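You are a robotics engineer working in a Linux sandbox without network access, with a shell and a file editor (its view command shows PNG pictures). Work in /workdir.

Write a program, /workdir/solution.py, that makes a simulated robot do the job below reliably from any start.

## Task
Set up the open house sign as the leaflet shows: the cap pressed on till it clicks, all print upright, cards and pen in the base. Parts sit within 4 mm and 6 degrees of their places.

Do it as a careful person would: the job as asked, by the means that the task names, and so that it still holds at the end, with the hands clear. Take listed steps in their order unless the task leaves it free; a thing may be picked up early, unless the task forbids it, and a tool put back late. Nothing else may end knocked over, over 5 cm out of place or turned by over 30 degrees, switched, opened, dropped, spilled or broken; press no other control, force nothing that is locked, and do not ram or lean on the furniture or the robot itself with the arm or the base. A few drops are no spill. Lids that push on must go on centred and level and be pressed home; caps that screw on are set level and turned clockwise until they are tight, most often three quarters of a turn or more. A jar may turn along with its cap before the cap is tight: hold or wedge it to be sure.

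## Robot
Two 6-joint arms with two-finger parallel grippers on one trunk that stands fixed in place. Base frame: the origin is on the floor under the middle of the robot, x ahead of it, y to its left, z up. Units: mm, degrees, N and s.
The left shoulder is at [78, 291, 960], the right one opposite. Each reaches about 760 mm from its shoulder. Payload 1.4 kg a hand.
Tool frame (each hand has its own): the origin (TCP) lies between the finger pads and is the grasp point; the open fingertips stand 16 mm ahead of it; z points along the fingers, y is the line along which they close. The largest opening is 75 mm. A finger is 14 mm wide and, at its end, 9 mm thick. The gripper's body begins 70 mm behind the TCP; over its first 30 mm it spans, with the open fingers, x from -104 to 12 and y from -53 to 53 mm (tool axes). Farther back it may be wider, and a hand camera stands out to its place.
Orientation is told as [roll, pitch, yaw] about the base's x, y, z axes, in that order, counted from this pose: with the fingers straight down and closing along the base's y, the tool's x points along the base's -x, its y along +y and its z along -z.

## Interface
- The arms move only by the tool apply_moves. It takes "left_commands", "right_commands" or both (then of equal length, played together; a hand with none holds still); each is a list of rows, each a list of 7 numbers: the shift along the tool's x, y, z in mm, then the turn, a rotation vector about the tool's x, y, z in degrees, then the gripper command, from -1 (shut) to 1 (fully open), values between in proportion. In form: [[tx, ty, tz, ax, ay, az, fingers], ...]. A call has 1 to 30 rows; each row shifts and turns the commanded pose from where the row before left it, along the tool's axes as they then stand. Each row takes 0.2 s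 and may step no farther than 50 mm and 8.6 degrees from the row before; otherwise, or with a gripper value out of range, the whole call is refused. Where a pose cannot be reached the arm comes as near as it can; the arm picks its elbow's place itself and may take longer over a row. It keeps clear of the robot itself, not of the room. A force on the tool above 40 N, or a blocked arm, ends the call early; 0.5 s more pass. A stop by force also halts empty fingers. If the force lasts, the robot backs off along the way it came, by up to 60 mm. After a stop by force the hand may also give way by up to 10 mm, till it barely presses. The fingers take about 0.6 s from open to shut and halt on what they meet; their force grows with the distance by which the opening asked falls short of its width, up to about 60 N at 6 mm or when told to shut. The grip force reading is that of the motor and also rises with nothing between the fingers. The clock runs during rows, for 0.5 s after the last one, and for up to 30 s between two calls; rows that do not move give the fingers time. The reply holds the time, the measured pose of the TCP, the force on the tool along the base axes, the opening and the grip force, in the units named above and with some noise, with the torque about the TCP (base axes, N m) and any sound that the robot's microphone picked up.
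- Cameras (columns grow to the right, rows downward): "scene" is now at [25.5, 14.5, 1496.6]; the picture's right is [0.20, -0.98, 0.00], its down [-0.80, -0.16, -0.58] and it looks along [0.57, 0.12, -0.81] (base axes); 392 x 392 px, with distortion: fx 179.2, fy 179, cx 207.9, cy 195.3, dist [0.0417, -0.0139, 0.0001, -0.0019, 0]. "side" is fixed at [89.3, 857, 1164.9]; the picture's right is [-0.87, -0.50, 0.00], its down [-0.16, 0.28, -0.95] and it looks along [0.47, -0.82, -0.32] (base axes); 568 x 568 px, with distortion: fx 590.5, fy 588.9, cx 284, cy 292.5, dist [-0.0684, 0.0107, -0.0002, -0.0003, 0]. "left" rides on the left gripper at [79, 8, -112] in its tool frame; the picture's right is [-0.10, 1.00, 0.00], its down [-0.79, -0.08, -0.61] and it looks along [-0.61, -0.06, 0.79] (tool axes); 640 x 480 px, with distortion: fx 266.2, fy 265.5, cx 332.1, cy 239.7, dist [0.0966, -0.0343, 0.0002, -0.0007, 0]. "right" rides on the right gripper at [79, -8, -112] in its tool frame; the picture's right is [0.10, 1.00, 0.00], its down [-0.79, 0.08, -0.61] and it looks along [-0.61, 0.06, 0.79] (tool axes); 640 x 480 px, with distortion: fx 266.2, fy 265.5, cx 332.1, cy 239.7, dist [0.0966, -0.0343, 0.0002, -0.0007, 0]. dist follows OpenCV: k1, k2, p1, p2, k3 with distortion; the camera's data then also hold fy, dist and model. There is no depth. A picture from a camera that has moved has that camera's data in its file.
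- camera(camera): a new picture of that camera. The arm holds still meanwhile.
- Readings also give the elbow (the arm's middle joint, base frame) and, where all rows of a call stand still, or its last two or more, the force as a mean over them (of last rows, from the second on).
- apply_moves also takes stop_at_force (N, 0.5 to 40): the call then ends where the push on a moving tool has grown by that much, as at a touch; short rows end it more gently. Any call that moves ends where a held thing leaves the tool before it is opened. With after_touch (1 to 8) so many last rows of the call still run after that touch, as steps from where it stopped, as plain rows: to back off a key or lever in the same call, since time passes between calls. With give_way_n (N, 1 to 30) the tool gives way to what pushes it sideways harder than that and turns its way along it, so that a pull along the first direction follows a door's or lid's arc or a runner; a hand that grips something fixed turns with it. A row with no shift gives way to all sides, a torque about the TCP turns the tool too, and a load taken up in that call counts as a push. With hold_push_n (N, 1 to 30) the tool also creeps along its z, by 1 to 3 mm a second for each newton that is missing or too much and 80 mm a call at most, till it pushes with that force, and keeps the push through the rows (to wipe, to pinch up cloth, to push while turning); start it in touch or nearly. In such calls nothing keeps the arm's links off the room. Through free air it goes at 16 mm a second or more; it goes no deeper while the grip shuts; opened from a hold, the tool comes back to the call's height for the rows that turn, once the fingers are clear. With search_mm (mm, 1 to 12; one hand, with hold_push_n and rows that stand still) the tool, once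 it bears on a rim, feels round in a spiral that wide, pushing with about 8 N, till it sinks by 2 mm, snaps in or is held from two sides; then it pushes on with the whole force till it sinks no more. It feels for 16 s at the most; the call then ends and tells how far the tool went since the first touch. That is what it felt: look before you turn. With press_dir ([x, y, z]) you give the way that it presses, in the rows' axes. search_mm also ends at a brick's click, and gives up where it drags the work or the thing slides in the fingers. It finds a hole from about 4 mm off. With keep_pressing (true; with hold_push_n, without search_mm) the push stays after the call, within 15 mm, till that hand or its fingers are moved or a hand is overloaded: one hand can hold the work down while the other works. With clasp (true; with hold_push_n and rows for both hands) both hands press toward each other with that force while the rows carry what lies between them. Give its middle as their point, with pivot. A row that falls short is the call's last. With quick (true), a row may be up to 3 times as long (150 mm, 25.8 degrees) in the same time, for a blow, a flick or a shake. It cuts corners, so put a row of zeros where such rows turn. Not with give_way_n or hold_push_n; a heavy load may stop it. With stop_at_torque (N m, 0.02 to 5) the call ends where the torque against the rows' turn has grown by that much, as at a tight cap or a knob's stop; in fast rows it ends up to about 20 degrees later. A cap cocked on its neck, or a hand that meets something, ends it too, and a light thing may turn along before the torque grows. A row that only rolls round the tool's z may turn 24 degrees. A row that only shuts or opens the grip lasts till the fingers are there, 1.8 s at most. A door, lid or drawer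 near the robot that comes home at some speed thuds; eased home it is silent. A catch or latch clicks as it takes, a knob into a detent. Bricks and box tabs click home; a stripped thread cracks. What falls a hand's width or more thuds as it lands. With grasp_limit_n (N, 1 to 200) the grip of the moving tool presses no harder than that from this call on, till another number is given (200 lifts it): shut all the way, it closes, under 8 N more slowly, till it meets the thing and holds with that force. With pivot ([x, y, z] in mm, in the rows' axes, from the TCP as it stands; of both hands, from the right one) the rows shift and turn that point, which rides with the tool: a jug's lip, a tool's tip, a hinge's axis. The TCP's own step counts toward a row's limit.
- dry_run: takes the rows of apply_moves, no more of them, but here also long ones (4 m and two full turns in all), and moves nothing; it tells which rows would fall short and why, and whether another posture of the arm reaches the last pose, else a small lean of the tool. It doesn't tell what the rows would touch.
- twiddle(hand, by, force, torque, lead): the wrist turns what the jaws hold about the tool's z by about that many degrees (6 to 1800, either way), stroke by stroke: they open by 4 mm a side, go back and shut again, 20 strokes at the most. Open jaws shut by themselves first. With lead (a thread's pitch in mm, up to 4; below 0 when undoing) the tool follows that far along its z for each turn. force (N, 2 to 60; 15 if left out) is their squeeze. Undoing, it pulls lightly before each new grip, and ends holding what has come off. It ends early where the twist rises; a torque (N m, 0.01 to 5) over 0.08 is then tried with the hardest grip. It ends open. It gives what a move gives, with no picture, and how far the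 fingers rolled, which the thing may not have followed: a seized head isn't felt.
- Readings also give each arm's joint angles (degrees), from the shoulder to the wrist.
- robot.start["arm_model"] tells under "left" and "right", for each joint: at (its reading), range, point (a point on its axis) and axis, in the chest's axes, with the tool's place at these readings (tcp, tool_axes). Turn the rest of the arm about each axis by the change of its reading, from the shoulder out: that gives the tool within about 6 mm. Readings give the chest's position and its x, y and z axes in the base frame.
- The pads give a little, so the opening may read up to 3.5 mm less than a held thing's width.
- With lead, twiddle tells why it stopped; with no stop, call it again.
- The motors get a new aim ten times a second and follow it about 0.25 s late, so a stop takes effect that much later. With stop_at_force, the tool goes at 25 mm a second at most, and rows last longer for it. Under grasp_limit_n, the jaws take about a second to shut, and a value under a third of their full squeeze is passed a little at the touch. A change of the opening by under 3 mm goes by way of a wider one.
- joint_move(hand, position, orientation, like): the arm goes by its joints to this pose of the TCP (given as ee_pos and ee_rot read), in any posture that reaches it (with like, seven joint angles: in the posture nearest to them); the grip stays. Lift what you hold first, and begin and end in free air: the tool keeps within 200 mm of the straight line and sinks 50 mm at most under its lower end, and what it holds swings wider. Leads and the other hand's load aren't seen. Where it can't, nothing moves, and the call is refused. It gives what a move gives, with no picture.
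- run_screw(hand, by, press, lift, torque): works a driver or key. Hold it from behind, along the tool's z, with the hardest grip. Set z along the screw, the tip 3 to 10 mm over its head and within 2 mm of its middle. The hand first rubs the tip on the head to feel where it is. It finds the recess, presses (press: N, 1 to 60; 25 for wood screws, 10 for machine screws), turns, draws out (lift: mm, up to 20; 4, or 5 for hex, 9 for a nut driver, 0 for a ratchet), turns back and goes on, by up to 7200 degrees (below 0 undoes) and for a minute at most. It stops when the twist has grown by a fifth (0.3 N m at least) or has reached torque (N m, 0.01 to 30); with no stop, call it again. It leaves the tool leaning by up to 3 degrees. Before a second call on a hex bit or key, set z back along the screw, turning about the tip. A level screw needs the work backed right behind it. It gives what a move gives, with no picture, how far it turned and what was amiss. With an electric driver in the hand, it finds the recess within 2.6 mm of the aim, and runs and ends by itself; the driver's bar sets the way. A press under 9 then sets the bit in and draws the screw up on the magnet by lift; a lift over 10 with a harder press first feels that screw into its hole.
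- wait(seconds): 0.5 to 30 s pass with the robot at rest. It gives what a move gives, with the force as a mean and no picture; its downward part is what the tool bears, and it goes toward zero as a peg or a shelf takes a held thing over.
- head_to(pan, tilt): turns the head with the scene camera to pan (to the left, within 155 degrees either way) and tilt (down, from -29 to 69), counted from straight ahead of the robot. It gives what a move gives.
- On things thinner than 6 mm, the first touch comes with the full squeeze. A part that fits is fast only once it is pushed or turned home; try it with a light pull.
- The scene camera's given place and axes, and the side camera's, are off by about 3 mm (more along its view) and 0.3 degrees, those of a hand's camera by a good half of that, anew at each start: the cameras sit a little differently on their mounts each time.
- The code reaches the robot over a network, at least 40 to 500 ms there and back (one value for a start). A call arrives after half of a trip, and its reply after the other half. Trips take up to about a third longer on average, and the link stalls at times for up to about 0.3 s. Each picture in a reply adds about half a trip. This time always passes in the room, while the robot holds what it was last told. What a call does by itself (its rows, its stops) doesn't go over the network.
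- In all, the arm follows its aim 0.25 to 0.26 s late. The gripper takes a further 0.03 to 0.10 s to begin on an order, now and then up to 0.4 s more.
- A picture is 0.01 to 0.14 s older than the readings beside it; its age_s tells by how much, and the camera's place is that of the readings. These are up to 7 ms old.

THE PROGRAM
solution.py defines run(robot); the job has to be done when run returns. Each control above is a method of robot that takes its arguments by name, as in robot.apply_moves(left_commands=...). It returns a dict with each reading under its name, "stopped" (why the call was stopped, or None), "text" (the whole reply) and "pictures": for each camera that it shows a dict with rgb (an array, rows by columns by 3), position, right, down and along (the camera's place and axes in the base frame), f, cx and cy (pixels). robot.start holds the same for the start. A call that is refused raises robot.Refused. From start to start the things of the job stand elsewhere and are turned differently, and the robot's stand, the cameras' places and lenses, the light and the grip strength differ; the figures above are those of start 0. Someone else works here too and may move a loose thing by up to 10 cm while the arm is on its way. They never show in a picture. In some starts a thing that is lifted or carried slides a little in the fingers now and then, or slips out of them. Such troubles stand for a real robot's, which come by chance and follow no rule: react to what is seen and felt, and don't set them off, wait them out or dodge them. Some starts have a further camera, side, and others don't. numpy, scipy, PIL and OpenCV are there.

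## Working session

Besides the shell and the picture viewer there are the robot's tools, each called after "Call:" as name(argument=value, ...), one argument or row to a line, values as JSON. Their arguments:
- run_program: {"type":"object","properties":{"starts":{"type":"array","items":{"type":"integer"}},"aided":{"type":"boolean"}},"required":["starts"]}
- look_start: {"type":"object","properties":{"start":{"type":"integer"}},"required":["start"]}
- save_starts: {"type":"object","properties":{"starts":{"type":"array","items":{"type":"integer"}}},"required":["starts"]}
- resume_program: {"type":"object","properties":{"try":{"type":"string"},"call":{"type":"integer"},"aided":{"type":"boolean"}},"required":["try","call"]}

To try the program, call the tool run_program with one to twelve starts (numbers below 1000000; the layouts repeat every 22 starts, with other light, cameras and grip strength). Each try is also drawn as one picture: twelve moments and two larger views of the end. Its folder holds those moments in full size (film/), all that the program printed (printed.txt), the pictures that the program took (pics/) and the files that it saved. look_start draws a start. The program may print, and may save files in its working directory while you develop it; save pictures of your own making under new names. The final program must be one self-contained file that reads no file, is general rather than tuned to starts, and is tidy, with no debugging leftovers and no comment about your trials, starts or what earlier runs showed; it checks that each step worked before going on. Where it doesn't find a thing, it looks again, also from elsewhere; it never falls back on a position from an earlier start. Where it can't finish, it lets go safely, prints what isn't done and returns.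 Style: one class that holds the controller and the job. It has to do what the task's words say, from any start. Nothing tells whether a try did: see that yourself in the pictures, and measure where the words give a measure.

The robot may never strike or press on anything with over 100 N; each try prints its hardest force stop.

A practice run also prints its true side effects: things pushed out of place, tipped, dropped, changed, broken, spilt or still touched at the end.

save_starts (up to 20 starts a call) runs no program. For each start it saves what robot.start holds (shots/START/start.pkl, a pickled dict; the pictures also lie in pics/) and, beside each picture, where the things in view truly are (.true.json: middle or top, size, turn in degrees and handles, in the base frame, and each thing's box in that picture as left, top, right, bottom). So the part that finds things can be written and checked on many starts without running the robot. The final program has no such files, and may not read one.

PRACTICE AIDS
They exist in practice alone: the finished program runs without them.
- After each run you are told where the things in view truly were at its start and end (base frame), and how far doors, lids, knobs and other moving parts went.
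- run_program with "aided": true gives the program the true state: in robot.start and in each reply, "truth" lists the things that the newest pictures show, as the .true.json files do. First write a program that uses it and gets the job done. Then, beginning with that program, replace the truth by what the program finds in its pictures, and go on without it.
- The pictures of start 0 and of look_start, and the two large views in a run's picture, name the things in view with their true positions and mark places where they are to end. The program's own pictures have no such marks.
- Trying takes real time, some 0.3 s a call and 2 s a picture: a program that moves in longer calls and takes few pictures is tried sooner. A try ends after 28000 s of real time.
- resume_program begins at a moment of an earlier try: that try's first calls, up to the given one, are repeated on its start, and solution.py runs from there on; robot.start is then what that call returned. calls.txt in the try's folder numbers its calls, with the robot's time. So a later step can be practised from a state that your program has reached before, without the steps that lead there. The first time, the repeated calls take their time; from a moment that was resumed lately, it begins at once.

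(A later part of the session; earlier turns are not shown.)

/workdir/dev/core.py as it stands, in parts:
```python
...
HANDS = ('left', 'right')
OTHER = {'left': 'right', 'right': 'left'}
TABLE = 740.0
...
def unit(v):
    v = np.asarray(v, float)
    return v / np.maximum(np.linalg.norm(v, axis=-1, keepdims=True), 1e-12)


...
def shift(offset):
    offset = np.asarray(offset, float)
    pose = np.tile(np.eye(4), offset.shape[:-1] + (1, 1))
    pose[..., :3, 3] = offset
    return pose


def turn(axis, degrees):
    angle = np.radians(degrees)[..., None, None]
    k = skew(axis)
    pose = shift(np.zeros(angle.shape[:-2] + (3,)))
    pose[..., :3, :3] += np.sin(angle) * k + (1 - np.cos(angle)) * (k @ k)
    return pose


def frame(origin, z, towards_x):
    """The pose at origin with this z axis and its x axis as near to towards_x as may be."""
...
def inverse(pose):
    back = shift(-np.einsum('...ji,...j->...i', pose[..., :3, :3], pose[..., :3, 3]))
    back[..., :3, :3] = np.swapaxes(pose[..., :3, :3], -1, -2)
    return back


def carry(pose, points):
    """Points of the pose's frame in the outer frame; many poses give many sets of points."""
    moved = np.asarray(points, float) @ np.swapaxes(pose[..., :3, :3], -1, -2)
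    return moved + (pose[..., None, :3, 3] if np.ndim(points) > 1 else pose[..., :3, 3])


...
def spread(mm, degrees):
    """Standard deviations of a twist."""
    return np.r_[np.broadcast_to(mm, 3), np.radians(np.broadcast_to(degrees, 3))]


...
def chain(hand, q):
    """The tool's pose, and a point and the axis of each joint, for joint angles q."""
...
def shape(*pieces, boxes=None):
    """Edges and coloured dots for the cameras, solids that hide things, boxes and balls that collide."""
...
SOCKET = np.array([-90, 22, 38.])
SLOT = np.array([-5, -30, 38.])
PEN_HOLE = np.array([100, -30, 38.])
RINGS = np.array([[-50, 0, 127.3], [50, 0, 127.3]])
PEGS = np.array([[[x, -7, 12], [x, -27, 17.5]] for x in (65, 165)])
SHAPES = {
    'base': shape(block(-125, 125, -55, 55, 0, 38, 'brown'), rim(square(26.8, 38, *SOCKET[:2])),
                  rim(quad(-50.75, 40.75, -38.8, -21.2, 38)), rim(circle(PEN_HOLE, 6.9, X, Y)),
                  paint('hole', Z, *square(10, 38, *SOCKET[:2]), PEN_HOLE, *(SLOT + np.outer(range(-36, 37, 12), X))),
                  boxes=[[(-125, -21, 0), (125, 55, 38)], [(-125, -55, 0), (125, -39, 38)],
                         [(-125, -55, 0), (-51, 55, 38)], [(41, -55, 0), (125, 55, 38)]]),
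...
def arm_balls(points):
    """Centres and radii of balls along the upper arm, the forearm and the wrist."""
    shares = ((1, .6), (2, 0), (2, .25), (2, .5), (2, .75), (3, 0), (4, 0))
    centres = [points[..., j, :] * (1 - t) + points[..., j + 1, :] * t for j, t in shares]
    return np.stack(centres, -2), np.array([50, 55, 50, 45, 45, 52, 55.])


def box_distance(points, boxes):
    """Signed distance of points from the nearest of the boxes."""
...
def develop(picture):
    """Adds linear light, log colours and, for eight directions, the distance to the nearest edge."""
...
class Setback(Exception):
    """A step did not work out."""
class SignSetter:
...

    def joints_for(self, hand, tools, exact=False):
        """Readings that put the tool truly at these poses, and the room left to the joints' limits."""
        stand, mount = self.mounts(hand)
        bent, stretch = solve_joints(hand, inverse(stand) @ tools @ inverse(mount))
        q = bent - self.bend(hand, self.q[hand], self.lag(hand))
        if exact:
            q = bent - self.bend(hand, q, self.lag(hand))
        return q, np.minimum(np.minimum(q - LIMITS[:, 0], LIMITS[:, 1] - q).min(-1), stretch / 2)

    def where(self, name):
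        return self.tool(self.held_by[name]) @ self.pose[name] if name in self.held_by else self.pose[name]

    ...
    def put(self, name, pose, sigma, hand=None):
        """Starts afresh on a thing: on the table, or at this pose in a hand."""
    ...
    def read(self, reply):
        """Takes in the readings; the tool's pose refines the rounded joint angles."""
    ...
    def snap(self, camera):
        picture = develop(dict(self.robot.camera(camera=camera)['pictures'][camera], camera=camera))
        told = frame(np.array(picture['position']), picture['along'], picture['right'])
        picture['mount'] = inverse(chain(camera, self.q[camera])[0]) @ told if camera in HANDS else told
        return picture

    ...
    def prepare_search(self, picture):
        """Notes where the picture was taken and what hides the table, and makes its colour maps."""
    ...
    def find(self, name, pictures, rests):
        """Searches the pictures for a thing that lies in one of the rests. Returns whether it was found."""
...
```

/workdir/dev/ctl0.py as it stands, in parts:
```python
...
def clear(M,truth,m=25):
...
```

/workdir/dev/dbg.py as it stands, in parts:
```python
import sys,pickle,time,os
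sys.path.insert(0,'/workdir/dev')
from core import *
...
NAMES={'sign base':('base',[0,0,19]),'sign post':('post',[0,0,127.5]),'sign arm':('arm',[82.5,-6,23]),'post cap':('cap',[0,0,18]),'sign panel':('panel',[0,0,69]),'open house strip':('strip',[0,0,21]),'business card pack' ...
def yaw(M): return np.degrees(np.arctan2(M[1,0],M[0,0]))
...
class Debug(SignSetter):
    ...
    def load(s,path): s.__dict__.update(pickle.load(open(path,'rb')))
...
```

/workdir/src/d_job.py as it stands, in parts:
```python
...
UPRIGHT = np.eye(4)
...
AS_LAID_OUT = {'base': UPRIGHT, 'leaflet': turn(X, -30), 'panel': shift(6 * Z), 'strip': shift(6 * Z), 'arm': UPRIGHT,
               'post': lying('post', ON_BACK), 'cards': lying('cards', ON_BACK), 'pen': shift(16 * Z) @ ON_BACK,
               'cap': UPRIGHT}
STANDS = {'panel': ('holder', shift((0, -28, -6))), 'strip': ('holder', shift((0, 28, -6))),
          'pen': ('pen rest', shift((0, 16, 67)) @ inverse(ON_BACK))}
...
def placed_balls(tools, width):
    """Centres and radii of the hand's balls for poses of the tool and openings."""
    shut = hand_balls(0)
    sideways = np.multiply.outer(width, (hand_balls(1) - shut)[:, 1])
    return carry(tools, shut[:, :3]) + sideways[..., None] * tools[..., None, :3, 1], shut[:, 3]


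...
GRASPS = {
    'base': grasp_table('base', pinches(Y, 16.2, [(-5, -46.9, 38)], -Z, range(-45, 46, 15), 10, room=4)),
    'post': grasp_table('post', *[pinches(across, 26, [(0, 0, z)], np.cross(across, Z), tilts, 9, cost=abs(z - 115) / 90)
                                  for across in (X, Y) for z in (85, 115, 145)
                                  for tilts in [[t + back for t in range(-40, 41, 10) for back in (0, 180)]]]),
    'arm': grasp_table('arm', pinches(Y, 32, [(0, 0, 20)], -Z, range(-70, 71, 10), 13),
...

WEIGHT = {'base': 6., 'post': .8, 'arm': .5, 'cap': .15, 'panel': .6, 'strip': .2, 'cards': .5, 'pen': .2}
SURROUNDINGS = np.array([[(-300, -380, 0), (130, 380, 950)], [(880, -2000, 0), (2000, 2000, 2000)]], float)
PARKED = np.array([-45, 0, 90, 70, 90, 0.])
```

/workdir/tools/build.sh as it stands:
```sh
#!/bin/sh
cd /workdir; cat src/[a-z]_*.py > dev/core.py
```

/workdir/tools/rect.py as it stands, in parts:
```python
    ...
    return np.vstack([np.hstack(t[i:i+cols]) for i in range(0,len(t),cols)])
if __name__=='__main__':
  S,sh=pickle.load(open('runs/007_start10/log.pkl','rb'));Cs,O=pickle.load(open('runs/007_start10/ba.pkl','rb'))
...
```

View /workdir/view/a.png

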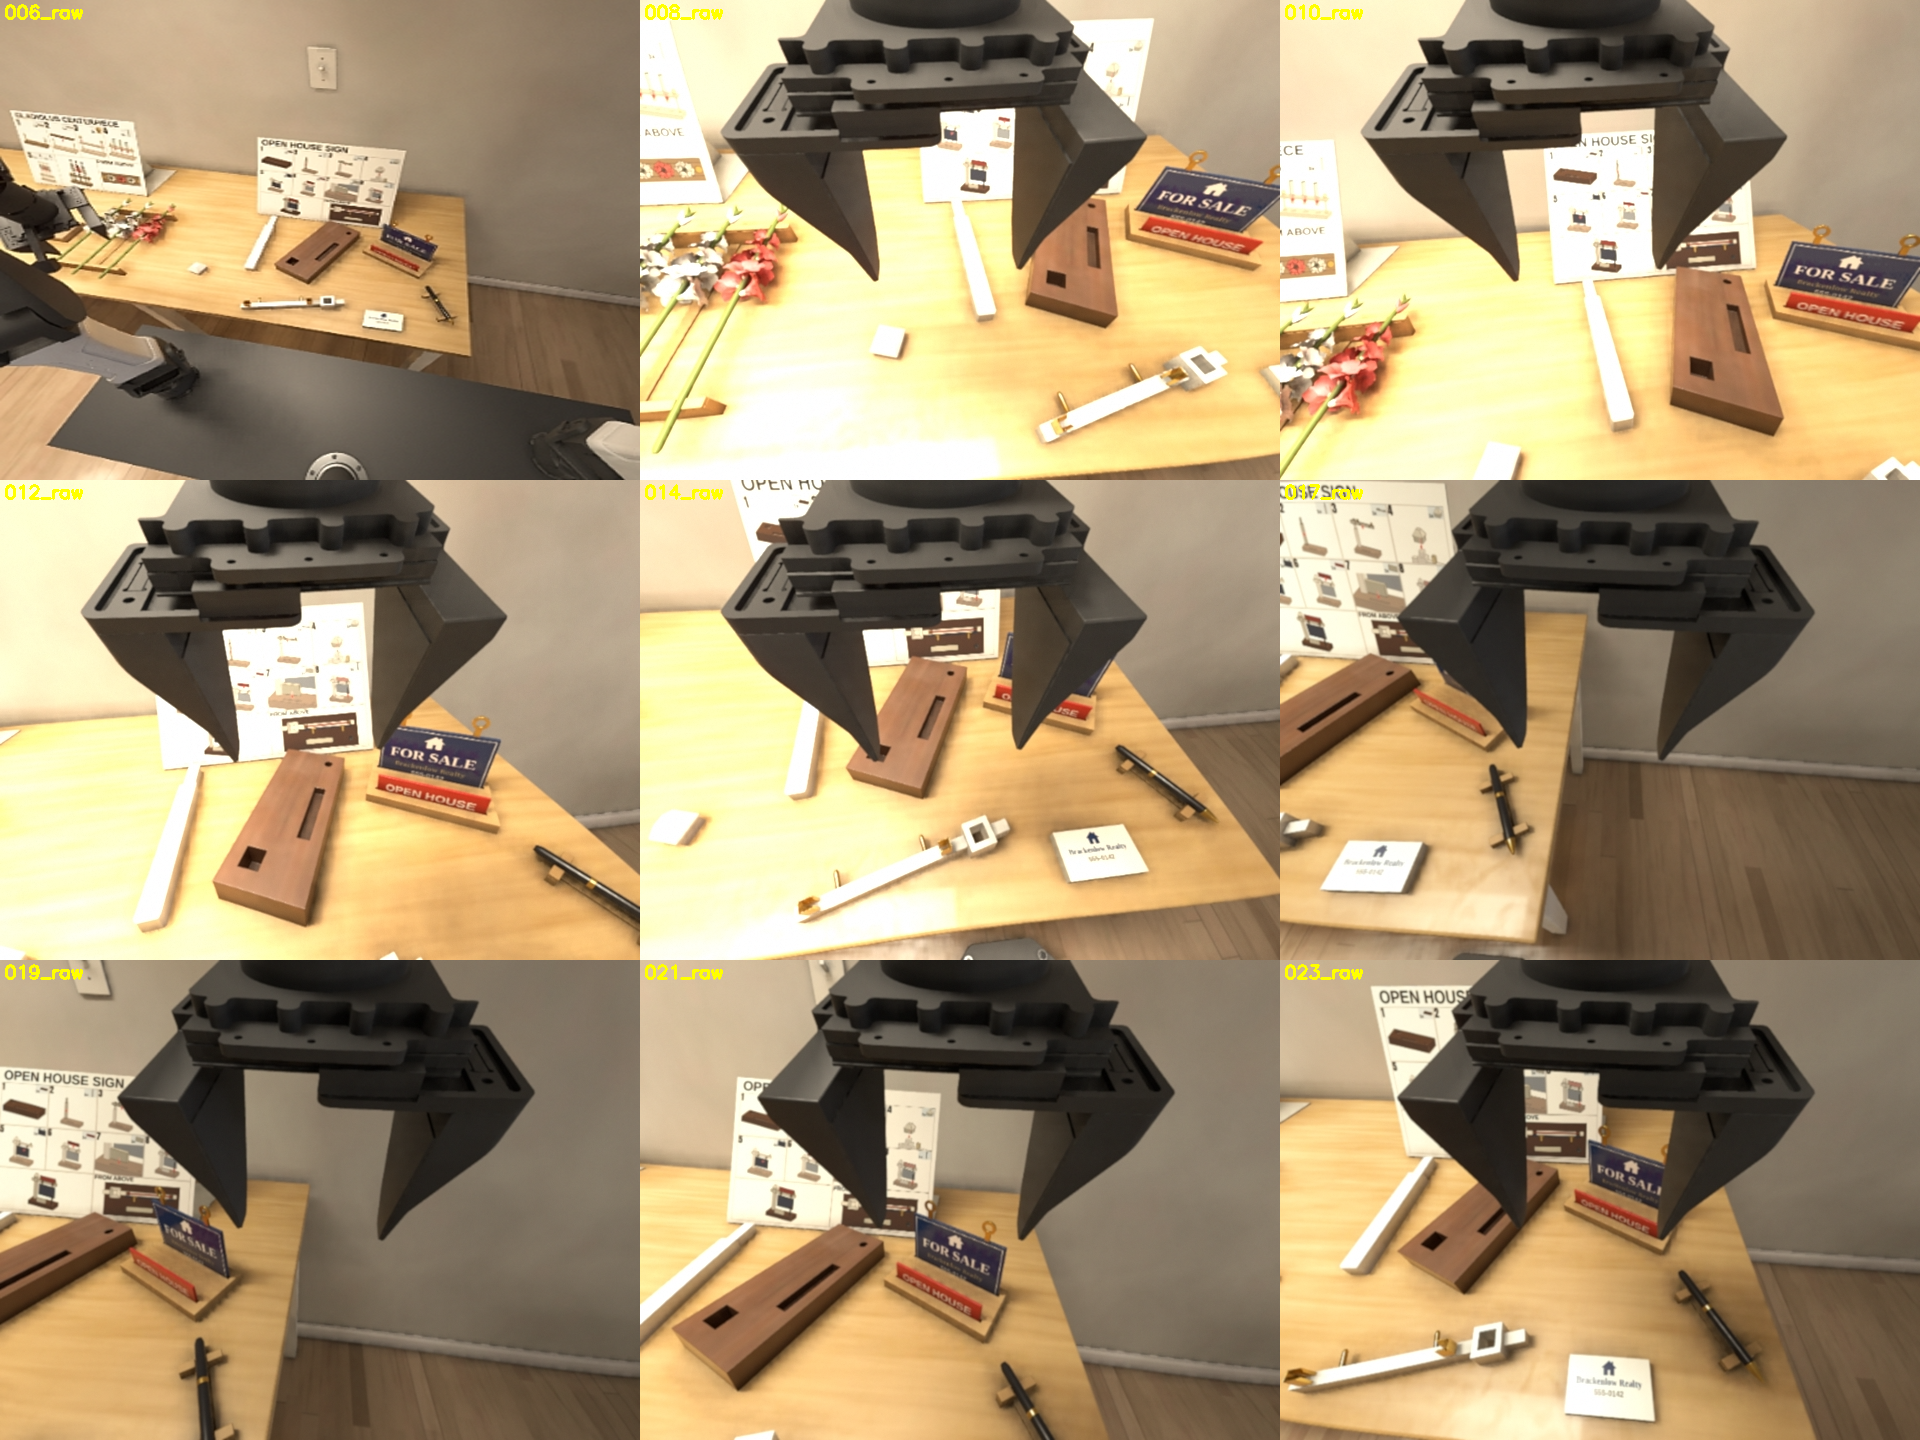

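```bash
cd /workdir; ls shots/0 shots/0/pics; python3 - <<'EOF'
import json,glob
f=sorted(glob.glob('shots/0/**/*scene*.true.json',recursive=True))[0]
d=json.load(open(f))
for t in (d if isinstance(d,list) else d.get('things',d)):
    print({k:v for k,v in t.items() if k not in('box','handles')})
EOF
sed -n 1,40p tools/t7.py; cat runs/013_start1/calls.txt | cut -c1-150 | tail -5
```

```text
shots/0:
pics
start.pkl

shots/0/pics:
000_left.json
000_left.png
000_left.true.json
000_right.json
000_right.png
000_right.true.json
000_scene.json
000_scene.png
000_scene.true.json
000_side.json
000_side.png
000_side.true.json
{'name': 'sign base', 'centre': [569.0, 104.0, 759.0], 'size': [250.0, 110.0, 38.0], 'yaw': -88.0, 'tilt': 0, 'foot_top_z': [740.0, 778.0]}
{'name': 'sign post', 'centre': [543.0, 281.0, 753.0], 'size': [26.0, 26.0, 255.0], 'yaw': -87.0, 'tilt': 90, 'foot_top_z': [740.0, 766.0]}
{'name': 'sign arm', 'centre': [535.0, 366.0, 763.0], 'size': [245.0, 44.0, 46.0], 'yaw': 10.0, 'tilt': 0, 'foot_top_z': [740.0, 786.0]}
{'name': 'sign panel', 'centre': [583.0, -196.0, 815.0], 'size': [160.0, 5.0, 138.0], 'yaw': -70.0, 'tilt': 0, 'foot_top_z': [746.0, 884.0]}
{'name': 'open house strip', 'centre': [531.0, -216.0, 767.0], 'size': [150.0, 4.0, 42.0], 'yaw': -70.0, 'tilt': 0, 'foot_top_z': [746.0, 788.0]}
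{'name': 'business card pack', 'centre': [340.0, -43.0, 748.0], 'size': [89.0, 16.0, 51.0], 'yaw': -75.0, 'tilt': 90, 'foot_top_z': [740.0, 756.0]}
{'name': 'pen', 'centre': [382.0, -146.0, 756.0], 'size': [12.0, 12.0, 134.0], 'yaw': -81.0, 'tilt': 90, 'foot_top_z': [748.0, 763.0]}
{'name': 'post cap', 'centre': [438.0, 131.0, 758.0], 'size': [36.0, 36.0, 36.0], 'yaw': 102.0, 'tilt': 0, 'foot_top_z': [740.0, 776.0]}
{'name': 'pen rest', 'centre': [382.0, -146.0, 747.0], 'size': [48.0, 90.0, 15.0], 'yaw': -81.0, 'tilt': 0, 'foot_top_z': [740.0, 755.0]}
{'name': 'slotted holder', 'centre': [557.0, -206.0, 749.0], 'size': [180.0, 90.0, 18.0], 'yaw': -70.0, 'tilt': 0, 'foot_top_z': [740.0, 758.0]}
import sys;sys.path.insert(0,'dev');sys.path.insert(0,'tools')
from vis0 import *; from aik import *; from lay import truth
import pickle
np.set_printoptions(precision=2,suppress=True,linewidth=200)
S=pickle.load(open('shots/0/start.pkl','rb'))
for h in('left','right'):
    q=np.array([20,30,80,40,60,35.]); print(aik(h,Arm(S,h).fk(q)))
def G(p,al,flip,lean=0):
    a=np.radians(al); z=np.array([-np.sin(a),0,-np.cos(a)]); x=np.array([np.cos(a),0,-np.sin(a)])*flip
    return T(Rx(lean)@np.array([x,np.cross(z,x),z]).T,p)
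for n in range(22):
    O=from_truth(list(truth(n).values()) or []); O.update({k:v for k,v in from_truth(list(truth(n+22).values())).items() if k not in O})
    out=f'{n:2d} '
    for k,top,w in(('panel',98,72),('strip',36,66)):
        out+=f'| {k} {O[k][:2,3].round(0)} '
        for h in('right','left'):
            for lean in(0,5,10,15,20,25,30,40):
                ok=[]
                for al in range(-75,76,15):
                    for flip in(1,-1):
                        Ms=np.array([O[k]@G([x,0,top],al,flip,lean) for x in(-w,-25,0,25,w)])
                        cam=Ms@np.array([79,0,-112,1]); wed=Ms@np.array([-104,0,-50,1])
                        Mu=Ms.copy();Mu[:,2,3]+=25
                        if ((aik(h,Ms)[1]>2)&(aik(h,Mu)[1]>2)&(cam[:,2]>760)&(wed[:,2]>765)).any(): ok.append(al*1+ (0 if flip==1 else .1*np.sign(al+.5)))
                if ok: break
            out+=f'{h[0]} lean{lean if ok else "X"} '+(' '.join(f'{a:g}' for a in ok) if lean==0 else '')+'; '
    print(out)
20 39.1 s apply_moves
21 39.2 s camera
22 41.9 s apply_moves
23 42.0 s camera
24 47.4 s apply_moves
```

```bash
cd /workdir; python3 - <<'EOF'
import re
p='src/d_job.py'; s=open(p).read()
s=s.replace('''WEIGHT = {''','''def join(on, seat, depth, mouth, turns=(0,), out=Z, short=0., lean=0., push=8.):
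    """How a part joins another: it comes in against out, and is let go short of its seat and leaning."""
    out = unit(out)
    return Record(on=on, seat=shift(seat), let_go=shift(seat + short * out) @ turn(X, lean), depth=depth - short,
                  mouth=np.array(mouth, float), turns=turn(Z, np.array(turns, float)), out=out, push=push)


JOINS = {
    'post': join('base', SOCKET - 28 * Z, 28, 0 * Z, turns=range(0, 360, 90)),
    'arm': join('post', 200 * Z, 55, 0 * Z),
    'cap': join('post', 235 * Z, 20, 0 * Z, turns=range(0, 360, 90)),
    'panel': join('arm', np.array([115, -11, 13.1]) - RINGS.mean(0), 21, RINGS.mean(0), out=PEGS[0, 1] - PEGS[0, 0], short=5),
    'strip': join('arm', np.array([115, 0, 24.]), 22, 0 * Z),
    'cards': join('base', SLOT - 13 * Z, 13, 0 * Z, short=7, lean=10),
    'pen': join('base', PEN_HOLE - 30 * Z, 30, 0 * Z, turns=range(0, 360, 20), short=4),
}
WEIGHT = {''')
s=s.replace("}\n\n\ndef join","}\n\n\ndef join")
open(p,'w').write(s)
EOF
cat > src/f_plan.py <<'EOF'
    # ------------------------------------------------------------ planning

    def effort(self, hand, tools, openings, things):
        """What each series of tool poses costs; infinitely much if one is out of reach or touches something."""
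        q, room = self.joints_for(hand, tools)
        room, cost = room.min(-1), np.full(tools.shape[:-3], np.inf)
        reached = np.flatnonzero(room > 3)
        for some in np.array_split(reached, len(reached) // 500 + 1) if len(reached) else []:
            some = np.unravel_index(some, cost.shape)
            centres, radii = arm_balls(chain(hand, q[some])[1])
            width = np.broadcast_to(openings, cost.shape)[some][:, None]
            gap = np.minimum(self.gap(*placed_balls(tools[some], width), things), self.gap(centres, radii + 8, things)).min(-1)
            swing = np.sin(np.radians(q[some][..., 4])).min(-1)
            cost[some] = np.where(gap > 1, 10 / room[some] + 4 / gap.clip(1) + .5 / swing, np.inf)
        return cost

    def handling(self, name, hand, poses, grips, way_out, things, among=True):
        """The cost of each grasp for a part at each pose that leaves or arrives along way_out."""
        grasps = GRASPS[name]
        among = np.broadcast_to(among, len(grips))
        tools = poses[:, None] @ grips[among]
        series = np.stack([tools, tools @ shift(-40 * Z), shift(way_out) @ tools], -3)
        cost = np.full((len(poses), len(grips)), np.inf)
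        cost[:, among] = self.effort(hand, series, grasps.opening[among], things)
        return cost

    def picking(self, name, things):
        """For each hand, the cost of picking the part up with each grasp."""
        grasps, others = GRASPS[name], {key: pose for key, pose in things.items() if key != name}
        return {hand: grasps.cost + self.handling(name, hand, things[name][None], grasps.reach, 45 * Z, others)[0]
                for hand in HANDS}

    def joining(self, name, things):
        """For each hand, the cost of putting the part in its place, by symmetric turn and grasp."""
        join, others = JOINS[name], {key: pose for key, pose in things.items() if key != name}
        way_out = things[join.on][:3, :3] @ join.out * (join.depth + 20)
        return {hand: self.handling(name, hand, things[join.on] @ join.let_go @ join.turns, GRASPS[name].grip, way_out, others)
                for hand in HANDS}

    def free_places(self, name, rests, count, things, turns=(0, 360)):
        """Random poses on the table, among the job's parts, that keep clear of all things."""
        spots = self.rng.uniform(*self.area, (40 * count, 2))
        poses = shift(np.c_[spots, np.full(len(spots), TABLE)]) @ turn(Z, self.rng.uniform(*turns, len(spots)))
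        poses = poses @ np.array(rests)[self.rng.integers(0, len(rests), len(spots))]
        points = carry(poses, SHAPES[name].points)
        free = ((points[..., :2] > self.area[0]) & (points[..., :2] < self.area[1])).all((1, 2))
        for other, pose in things.items():
            if other != name:
                free[free] = box_distance(carry(inverse(pose), points[free]), SHAPES[other].boxes).min(1) > 20
        return poses[free][:count]

    def both_hold(self, name):
        """For each two grasps of a part, what it costs for both hands to hold it so at once."""
        grasps = GRASPS[name]
        centres, radii = placed_balls(grasps.grip, grasps.opening)
        gaps = np.array([(np.linalg.norm(own[:, None] - centres[:, None], axis=-1) - radii[:, None] - radii).min((1, 2))
                         for own in centres])
        return np.where(gaps > 5, 8 / gaps.clip(5), np.inf)

    def first_move(self, name, starts, ends):
        """The cheapest way from a start to an end, each a cost by hand and grasp.

        Returns the hand and grasp to start with and how that hand passes the part on: None if it goes
        straight to the end, else the pose of the part and the other hand's grasp, or None for the table.
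        """
        grasps, things = GRASPS[name], self.things(name)
        worth, moves = dict(ends), {hand: [None] * len(grasps.grip) for hand in HANDS}
        for passes in range(4):
            hand = min(HANDS, key=lambda h: (starts[h] + worth[h]).min())
            grasp = (starts[hand] + worth[hand]).argmin()
            if np.isfinite(starts[hand][grasp] + worth[hand][grasp]):
                return hand, grasp, moves[hand][grasp]
            if passes == 0:
                air = shift(self.rng.uniform((330, -170, 890), (560, 170, 1080), (500, 3)))
                air[:, :3, :3] = Rotation.random(len(air), random_state=self.rng).as_matrix()
                if name == 'panel':
                    air[:, :3, :3] = turn(Z, self.rng.uniform(0, 360, len(air)))[:, :3, :3]
                air = air @ shift(-SHAPES[name].centre)
                air = air[self.gap(carry(air, SHAPES[name].points), 0, things) > 40]
                table = self.free_places(name, RESTS[name][:1], 150 * (name in ('cap', 'arm', 'post')), things)
                both = self.both_hold(name)
            known = {h: np.isfinite(worth[h]) for h in HANDS}
            wanted = {h: np.isfinite(starts[h]) if passes == 0 else ~known[h] for h in HANDS}
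            taking = {h: self.handling(name, h, air, grasps.grip, 0 * Z, things, known[h]) + worth[h] for h in HANDS}
            lifting = np.hstack([self.handling(name, h, table, grasps.grip, 45 * Z, things, known[h]) + worth[h]
                                 for h in HANDS]).min(1)
            for h in HANDS:
                giving = self.handling(name, h, air, grasps.grip, 0 * Z, things, wanted[h])
                laying = self.handling(name, h, table, grasps.grip, 45 * Z, things, wanted[h]) + lifting[:, None]
                worth[h] = worth[h].copy()
                for g in np.flatnonzero(wanted[h] & ~known[h]):
                    total = giving[:, g, None] + taking[OTHER[h]] + both[g] + grasps.cost
                    at, other = np.unravel_index(total.argmin(), total.shape)
                    worth[h][g], moves[h][g] = total[at, other], (air[at], other)
                    if len(table) and laying[:, g].min() < worth[h][g]:
                        worth[h][g], moves[h][g] = laying[:, g].min(), (table[laying[:, g].argmin()], None)
        raise Setback('no way to bring it to its place')

    def outlook(self, base, bound=np.inf):
        """What the whole job would cost with the base at this pose."""
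        things, total = dict(self.things(), base=base), 0
        for name, join in JOINS.items():
            picks, joins = self.picking(name, things), self.joining(name, things)
            direct = min((picks[hand] + joins[hand].min(0)).min() for hand in HANDS)
            passed_on = min(min(cost.min() for cost in picks.values()), 20) + min(cost.min() for cost in joins.values()) + 8
            self.note_outlook(name, direct, passed_on)
            total += min(direct, passed_on)
            if total > bound:
                return np.inf
            things[name] = things[join.on] @ join.seat
        return total

    def note_outlook(self, *a):
        pass

EOF
cat > tools/plan_all.py <<'EOF'
import sys;sys.path.insert(0,'/workdir/dev')
from dbg import *
import json,glob
class R: pass
def truth(n):
    out={}
    for k in (n,n+22):
        for f in glob.glob(f'/workdir/shots/{k}/pics/*.true.json'):
            d=json.load(open(f))
            for t in (d if isinstance(d,list) else d.get('things',d)): out.setdefault(t['name'],t)
        if len([1 for x in out if x in NAMES])==8: break
    return out
def make(n):
    r=R();r.start=pickle.load(open(f'/workdir/shots/{n}/start.pkl','rb'));s=SignSetter(r)
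    for h in HANDS: s.aim[h]=s.q[h]
    p=develop(dict(r.start['pictures']['scene'],camera='scene'));p['mount']=frame(np.array(p['position']),p['along'],p['right'])
    s.find('leaflet',[s.prepare_search(p)],[AS_LAID_OUT['leaflet']])
    for h in HANDS: s.aim[h]=s.q[h]=PARKED
    place_by_truth(s,truth(n).values())
    s.mark_area()
    return s
if __name__=='__main__':
  for n in map(int,sys.argv[1:]):
    s=make(n);t=time.time();rec=[];s.note_outlook=lambda *a: rec.append(a)
    c0=s.outlook(s.pose['base']);best=(c0,s.pose['base'],list(rec))
    C=s.free_places('base',[UPRIGHT],120,s.things(),(-150,-30))
    for b in C:
        rec.clear();c=s.outlook(b,best[0])
        if c<best[0]: best=(c,b,list(rec))
    b=s.pose['base']
    print(n,'leaflet' in s.pose,'at',b[:2,3].round(),round(yaw(b)),'%.0f'%c0,'->',best[1][:2,3].round(),round(yaw(best[1])),'%.0f'%best[0],len(C),' '.join('%s %s%.1f'%(a[:3],'' if d<p else 'H',min(d,p)) for a,d,p in best[2]),'%.0fs'%(time.time()-t),flush=True)
EOF
cat >> dev/dbg.py <<'EOF'
def true_pose(t):
    n,c=NAMES[t['name']];M=turn(Z,float(t['yaw']))@AS_LAID_OUT[n]
    return n,shift(np.r_[(t['centre']-carry(M,c))[:2],TABLE])@M
def place_by_truth(s,truth):
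    for t in truth:
        if t['name'] in NAMES:
            n,M=true_pose(t)
            s.put(n,M,spread((8,8,.8),(1.5,1.5,2)) if n in STANDS else spread((8,8,.2),(.05,.05,2)))
            if n in STANDS: s.pose[STANDS[n][0]]=M@STANDS[n][1]
EOF
python3 - <<'EOF'
p='/workdir/src/d_job.py'; s=open(p).read()
s=s.replace("STANDS = {","RESTS = {name: [pose] for name, pose in AS_LAID_OUT.items()}\nSTANDS = {")
open(p,'w').write(s)
p='/workdir/src/f_plan.py'; s=open(p).read()
s=s.replace("    def free_places(",'''    def mark_area(self):
        """The part of the table that is known to be usable: where the job's own things lie."""
        corners = np.vstack([carry(pose, SHAPES[name].corners) for name, pose in self.things('leaflet').items()])[:, :2]
        self.area = corners.min(0), corners.max(0)

    def free_places(''')
open(p,'w').write(s)
EOF
sh tools/build.sh; export OMP_NUM_THREADS=1; (python3 tools/plan_all.py $(seq 0 10) > /tmp/a.txt 2>&1 &  python3 tools/plan_all.py $(seq 11 21) > /tmp/b.txt 2>&1; wait); cat /tmp/a.txt /tmp/b.txt
```

```text
0 True at [569. 104.] -88 inf -> [558. 112.] -75 55 52 pos H10.5 arm H11.0 cap H11.2 pan 2.8 str 5.1 car H11.6 pen 2.9 8s
1 True at [447. 206.] 17 32 -> [447. 206.] 17 32 0 pos 4.8 arm 2.6 cap 2.5 pan 4.0 str 3.2 car H11.5 pen 2.8 0s
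2 True at [394. 176.] -6 35 -> [394. 176.] -6 35 8 pos H10.5 arm 2.3 cap 2.6 pan 3.1 str 2.7 car H11.5 pen 2.6 2s
3 False at [517. 172.] 175 55 -> [506. 110.] -38 29 120 pos 3.8 arm 2.5 cap 2.6 pan 2.7 str 2.9 car H11.5 pen 2.8 21s
4 True at [427. 219.] -177 61 -> [418. 260.] -41 33 28 pos 7.0 arm 2.6 cap 2.7 pan 2.8 str 3.5 car H11.4 pen 2.7 6s
5 True at [571. 182.] -149 inf -> [549. 135.] -38 38 15 pos H10.5 arm 4.2 cap 2.4 pan 2.7 str 3.6 car H11.9 pen 2.3 2s
6 False at [555.  35.] 57 inf -> [536.  36.] -51 40 82 pos 6.0 arm 2.5 cap 2.8 pan 2.7 str H10.7 car H11.6 pen 3.4 14s
7 True at [414. 217.] 54 inf -> [454. 240.] -38 33 120 pos 4.6 arm 2.5 cap 2.5 pan 2.8 str 5.8 car H11.8 pen 3.2 19s
8 False at [463. 206.] -152 43 -> [515. 192.] -35 28 43 pos 3.7 arm 2.3 cap 2.5 pan 2.8 str 2.3 car H11.6 pen 2.4 8s
9 True at [506.  53.] 111 inf -> [543.  58.] -40 51 68 pos H10.4 arm 2.3 cap 2.3 pan 2.7 str H11.8 car H11.7 pen H10.0 8s
10 True at [513.  95.] -93 inf -> [457. 150.] -133 33 120 pos 4.2 arm 4.1 cap 3.2 pan 3.5 str 2.7 car H11.4 pen 3.8 15s
11 True at [432. 212.] -147 45 -> [445. 180.] -54 37 35 pos 4.2 arm 2.5 cap 2.5 pan 2.7 str H10.9 car H11.5 pen 3.1 6s
12 True at [537.  47.] -89 inf -> [486.  34.] -55 38 120 pos 4.9 arm 2.5 cap 2.6 pan 2.7 str H10.5 car H11.5 pen 3.5 16s
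13 True at [490. 204.] 33 inf -> [543. 216.] -31 39 45 pos 5.6 arm 2.4 cap 2.3 pan 2.9 str 3.4 car H12.0 pen H10.1 5s
14 True at [531. 176.] -23 51 -> [437. 167.] -64 45 43 pos H10.8 arm 3.5 cap 2.9 pan 3.2 str H10.3 car H11.4 pen 3.1 4s
15 True at [420. 218.] -146 37 -> [433. 225.] -31 28 74 pos 4.5 arm 2.2 cap 2.3 pan 2.9 str 2.7 car H11.4 pen 2.3 13s
16 True at [450. 149.] -12 34 -> [450. 149.] -12 34 27 pos H10.5 arm 2.1 cap 2.5 pan 2.9 str 2.4 car H11.5 pen 2.4 4s
17 False at [568.  58.] -83 inf -> [408.  28.] -79 31 111 pos 4.4 arm 2.7 cap 2.7 pan 2.8 str 4.3 car H11.4 pen 3.1 20s
18 False at [556.  99.] 141 inf -> [506. 107.] -38 46 120 pos H10.4 arm 2.4 cap 2.2 pan 2.8 str H11.3 car H11.7 pen 5.6 14s
19 False at [514. 136.] -11 44 -> [514. 136.] -11 44 37 pos H10.6 arm 2.2 cap 2.2 pan 2.9 str 4.3 car H11.6 pen H10.1 4s
20 True at [460. 196.] -174 55 -> [472. 174.] -49 40 120 pos 7.0 arm H10.3 cap 3.1 pan 2.7 str 3.2 car H11.5 pen 2.2 19s
21 True at [467. 180.] 11 42 -> [433. 212.] -121 31 86 pos 4.2 arm 3.7 cap 3.5 pan 3.0 str 2.5 car H11.4 pen 3.0 10s
```

```bash
cd /workdir; cat > tools/plan2.py <<'EOF'
import sys;sys.path.insert(0,'/workdir/tools')
from plan_all import *
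B={0:(558,112,-75),1:(447,206,17),2:(394,176,-6),5:(549,135,-38),6:(536,36,-51),9:(543,58,-40),11:(445,180,-54),12:(486,34,-55),13:(543,216,-31),14:(437,167,-64),18:(506,107,-38),19:(514,136,-11),20:(472,174,-49),10:(457,150,-133)}
for n in map(int,sys.argv[1:]):
    s=make(n);x,y,a=B[n];s.pose['base']=shift((x,y,TABLE))@turn(Z,float(a));out=''
    for name,j in JOINS.items():
        t=time.time();th=s.things();starts=s.picking(name,th);ends={h:c.min(0) for h,c in s.joining(name,th).items()};txt=''
        try:
          for k in range(4):
            h,g,m=s.first_move(name,starts,ends);txt+=h[0]+str(g)
            if m is None: break
            if m[1] is None:
                txt+='T';s.pose[name]=m[0];starts=s.picking(name,s.things())
            else:
                txt+='H';starts={k:np.full(len(GRASPS[name].grip),np.inf) for k in HANDS};starts[OTHER[h]][m[1]]=0
        except Setback as e: txt+='FAIL'
        out+=' %s %s (%.0fs)'%(name,txt,time.time()-t)
        s.pose[name]=s.pose[j.on]@j.seat
    print(n,out,flush=True)
EOF
export OMP_NUM_THREADS=1; (python3 tools/plan2.py 0 1 2 5 6 9 10 > /tmp/a.txt 2>&1 &  python3 tools/plan2.py 11 12 13 14 18 19 20 > /tmp/b.txt 2>&1; wait); cat /tmp/a.txt /tmp/b.txt
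```

```text
0  post l31Hr170 (5s) arm l12Tr30Hl5 (4s) cap FAIL (8s) panel r19 (0s) strip l6 (0s) cards r16Hl24 (1s) pen r5 (0s)
1  post l9 (0s) arm l8 (0s) cap l28 (0s) panel r7 (0s) strip l70 (0s) cards r19Hl26 (1s) pen r25 (0s)
2  post l59Hr158 (4s) arm l6 (0s) cap l19 (0s) panel r7 (0s) strip l69 (0s) cards r19Hl24 (1s) pen r5 (0s)
5  post l59Hr162 (5s) arm l8 (0s) cap l21 (0s) panel r9 (0s) strip l13 (0s) cards r14Hl24 (1s) pen r5 (0s)
6  post l13 (0s) arm l6 (0s) cap l30 (0s) panel r19 (0s) strip r93Hl6 (3s) cards r19Hl24 (1s) pen r25 (0s)
9  post l61Hr162 (4s) arm l4 (0s) cap l49 (0s) panel r7 (0s) strip r95Hl6 (3s) cards r16Hl24 (1s) pen FAIL (2s)
10  post l13 (0s) arm l20 (0s) cap l2 (0s) panel l9 (0s) strip r108 (0s) cards r12Hl27 (1s) pen r3 (0s)
11  post l40 (0s) arm l6 (0s) cap l23 (0s) panel r19 (0s) strip r144Hl12 (3s) cards r17Hl24 (1s) pen r25 (0s)
12  post l13 (0s) arm l8 (0s) cap l47 (0s) panel r19 (0s) strip r153Hl12 (3s) cards r7Hl62 (1s) pen r25 (0s)
13  post l13 (0s) arm l6 (0s) cap l28 (0s) panel r9 (0s) strip l13 (0s) cards r17Hl24 (1s) pen FAIL (3s)
14  post l61Hr162 (5s) arm l11 (0s) cap l47 (0s) panel r17 (0s) strip r159Hl18 (3s) cards l14Hr33 (1s) pen r5 (0s)
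18  post l61Hr162 (5s) arm l6 (0s) cap l2 (0s) panel r19 (0s) strip r159Hl12 (3s) cards r14Hl24 (1s) pen r25 (0s)
19  post l61Hr162 (4s) arm l4 (0s) cap l2 (0s) panel r7 (0s) strip l20 (0s) cards r14Hl24 (1s) pen FAIL (3s)
20  post l13 (0s) arm l21Tl8 (1s) cap l45 (0s) panel r19 (0s) strip l12 (0s) cards r14Hl24 (1s) pen r5 (0s)
```

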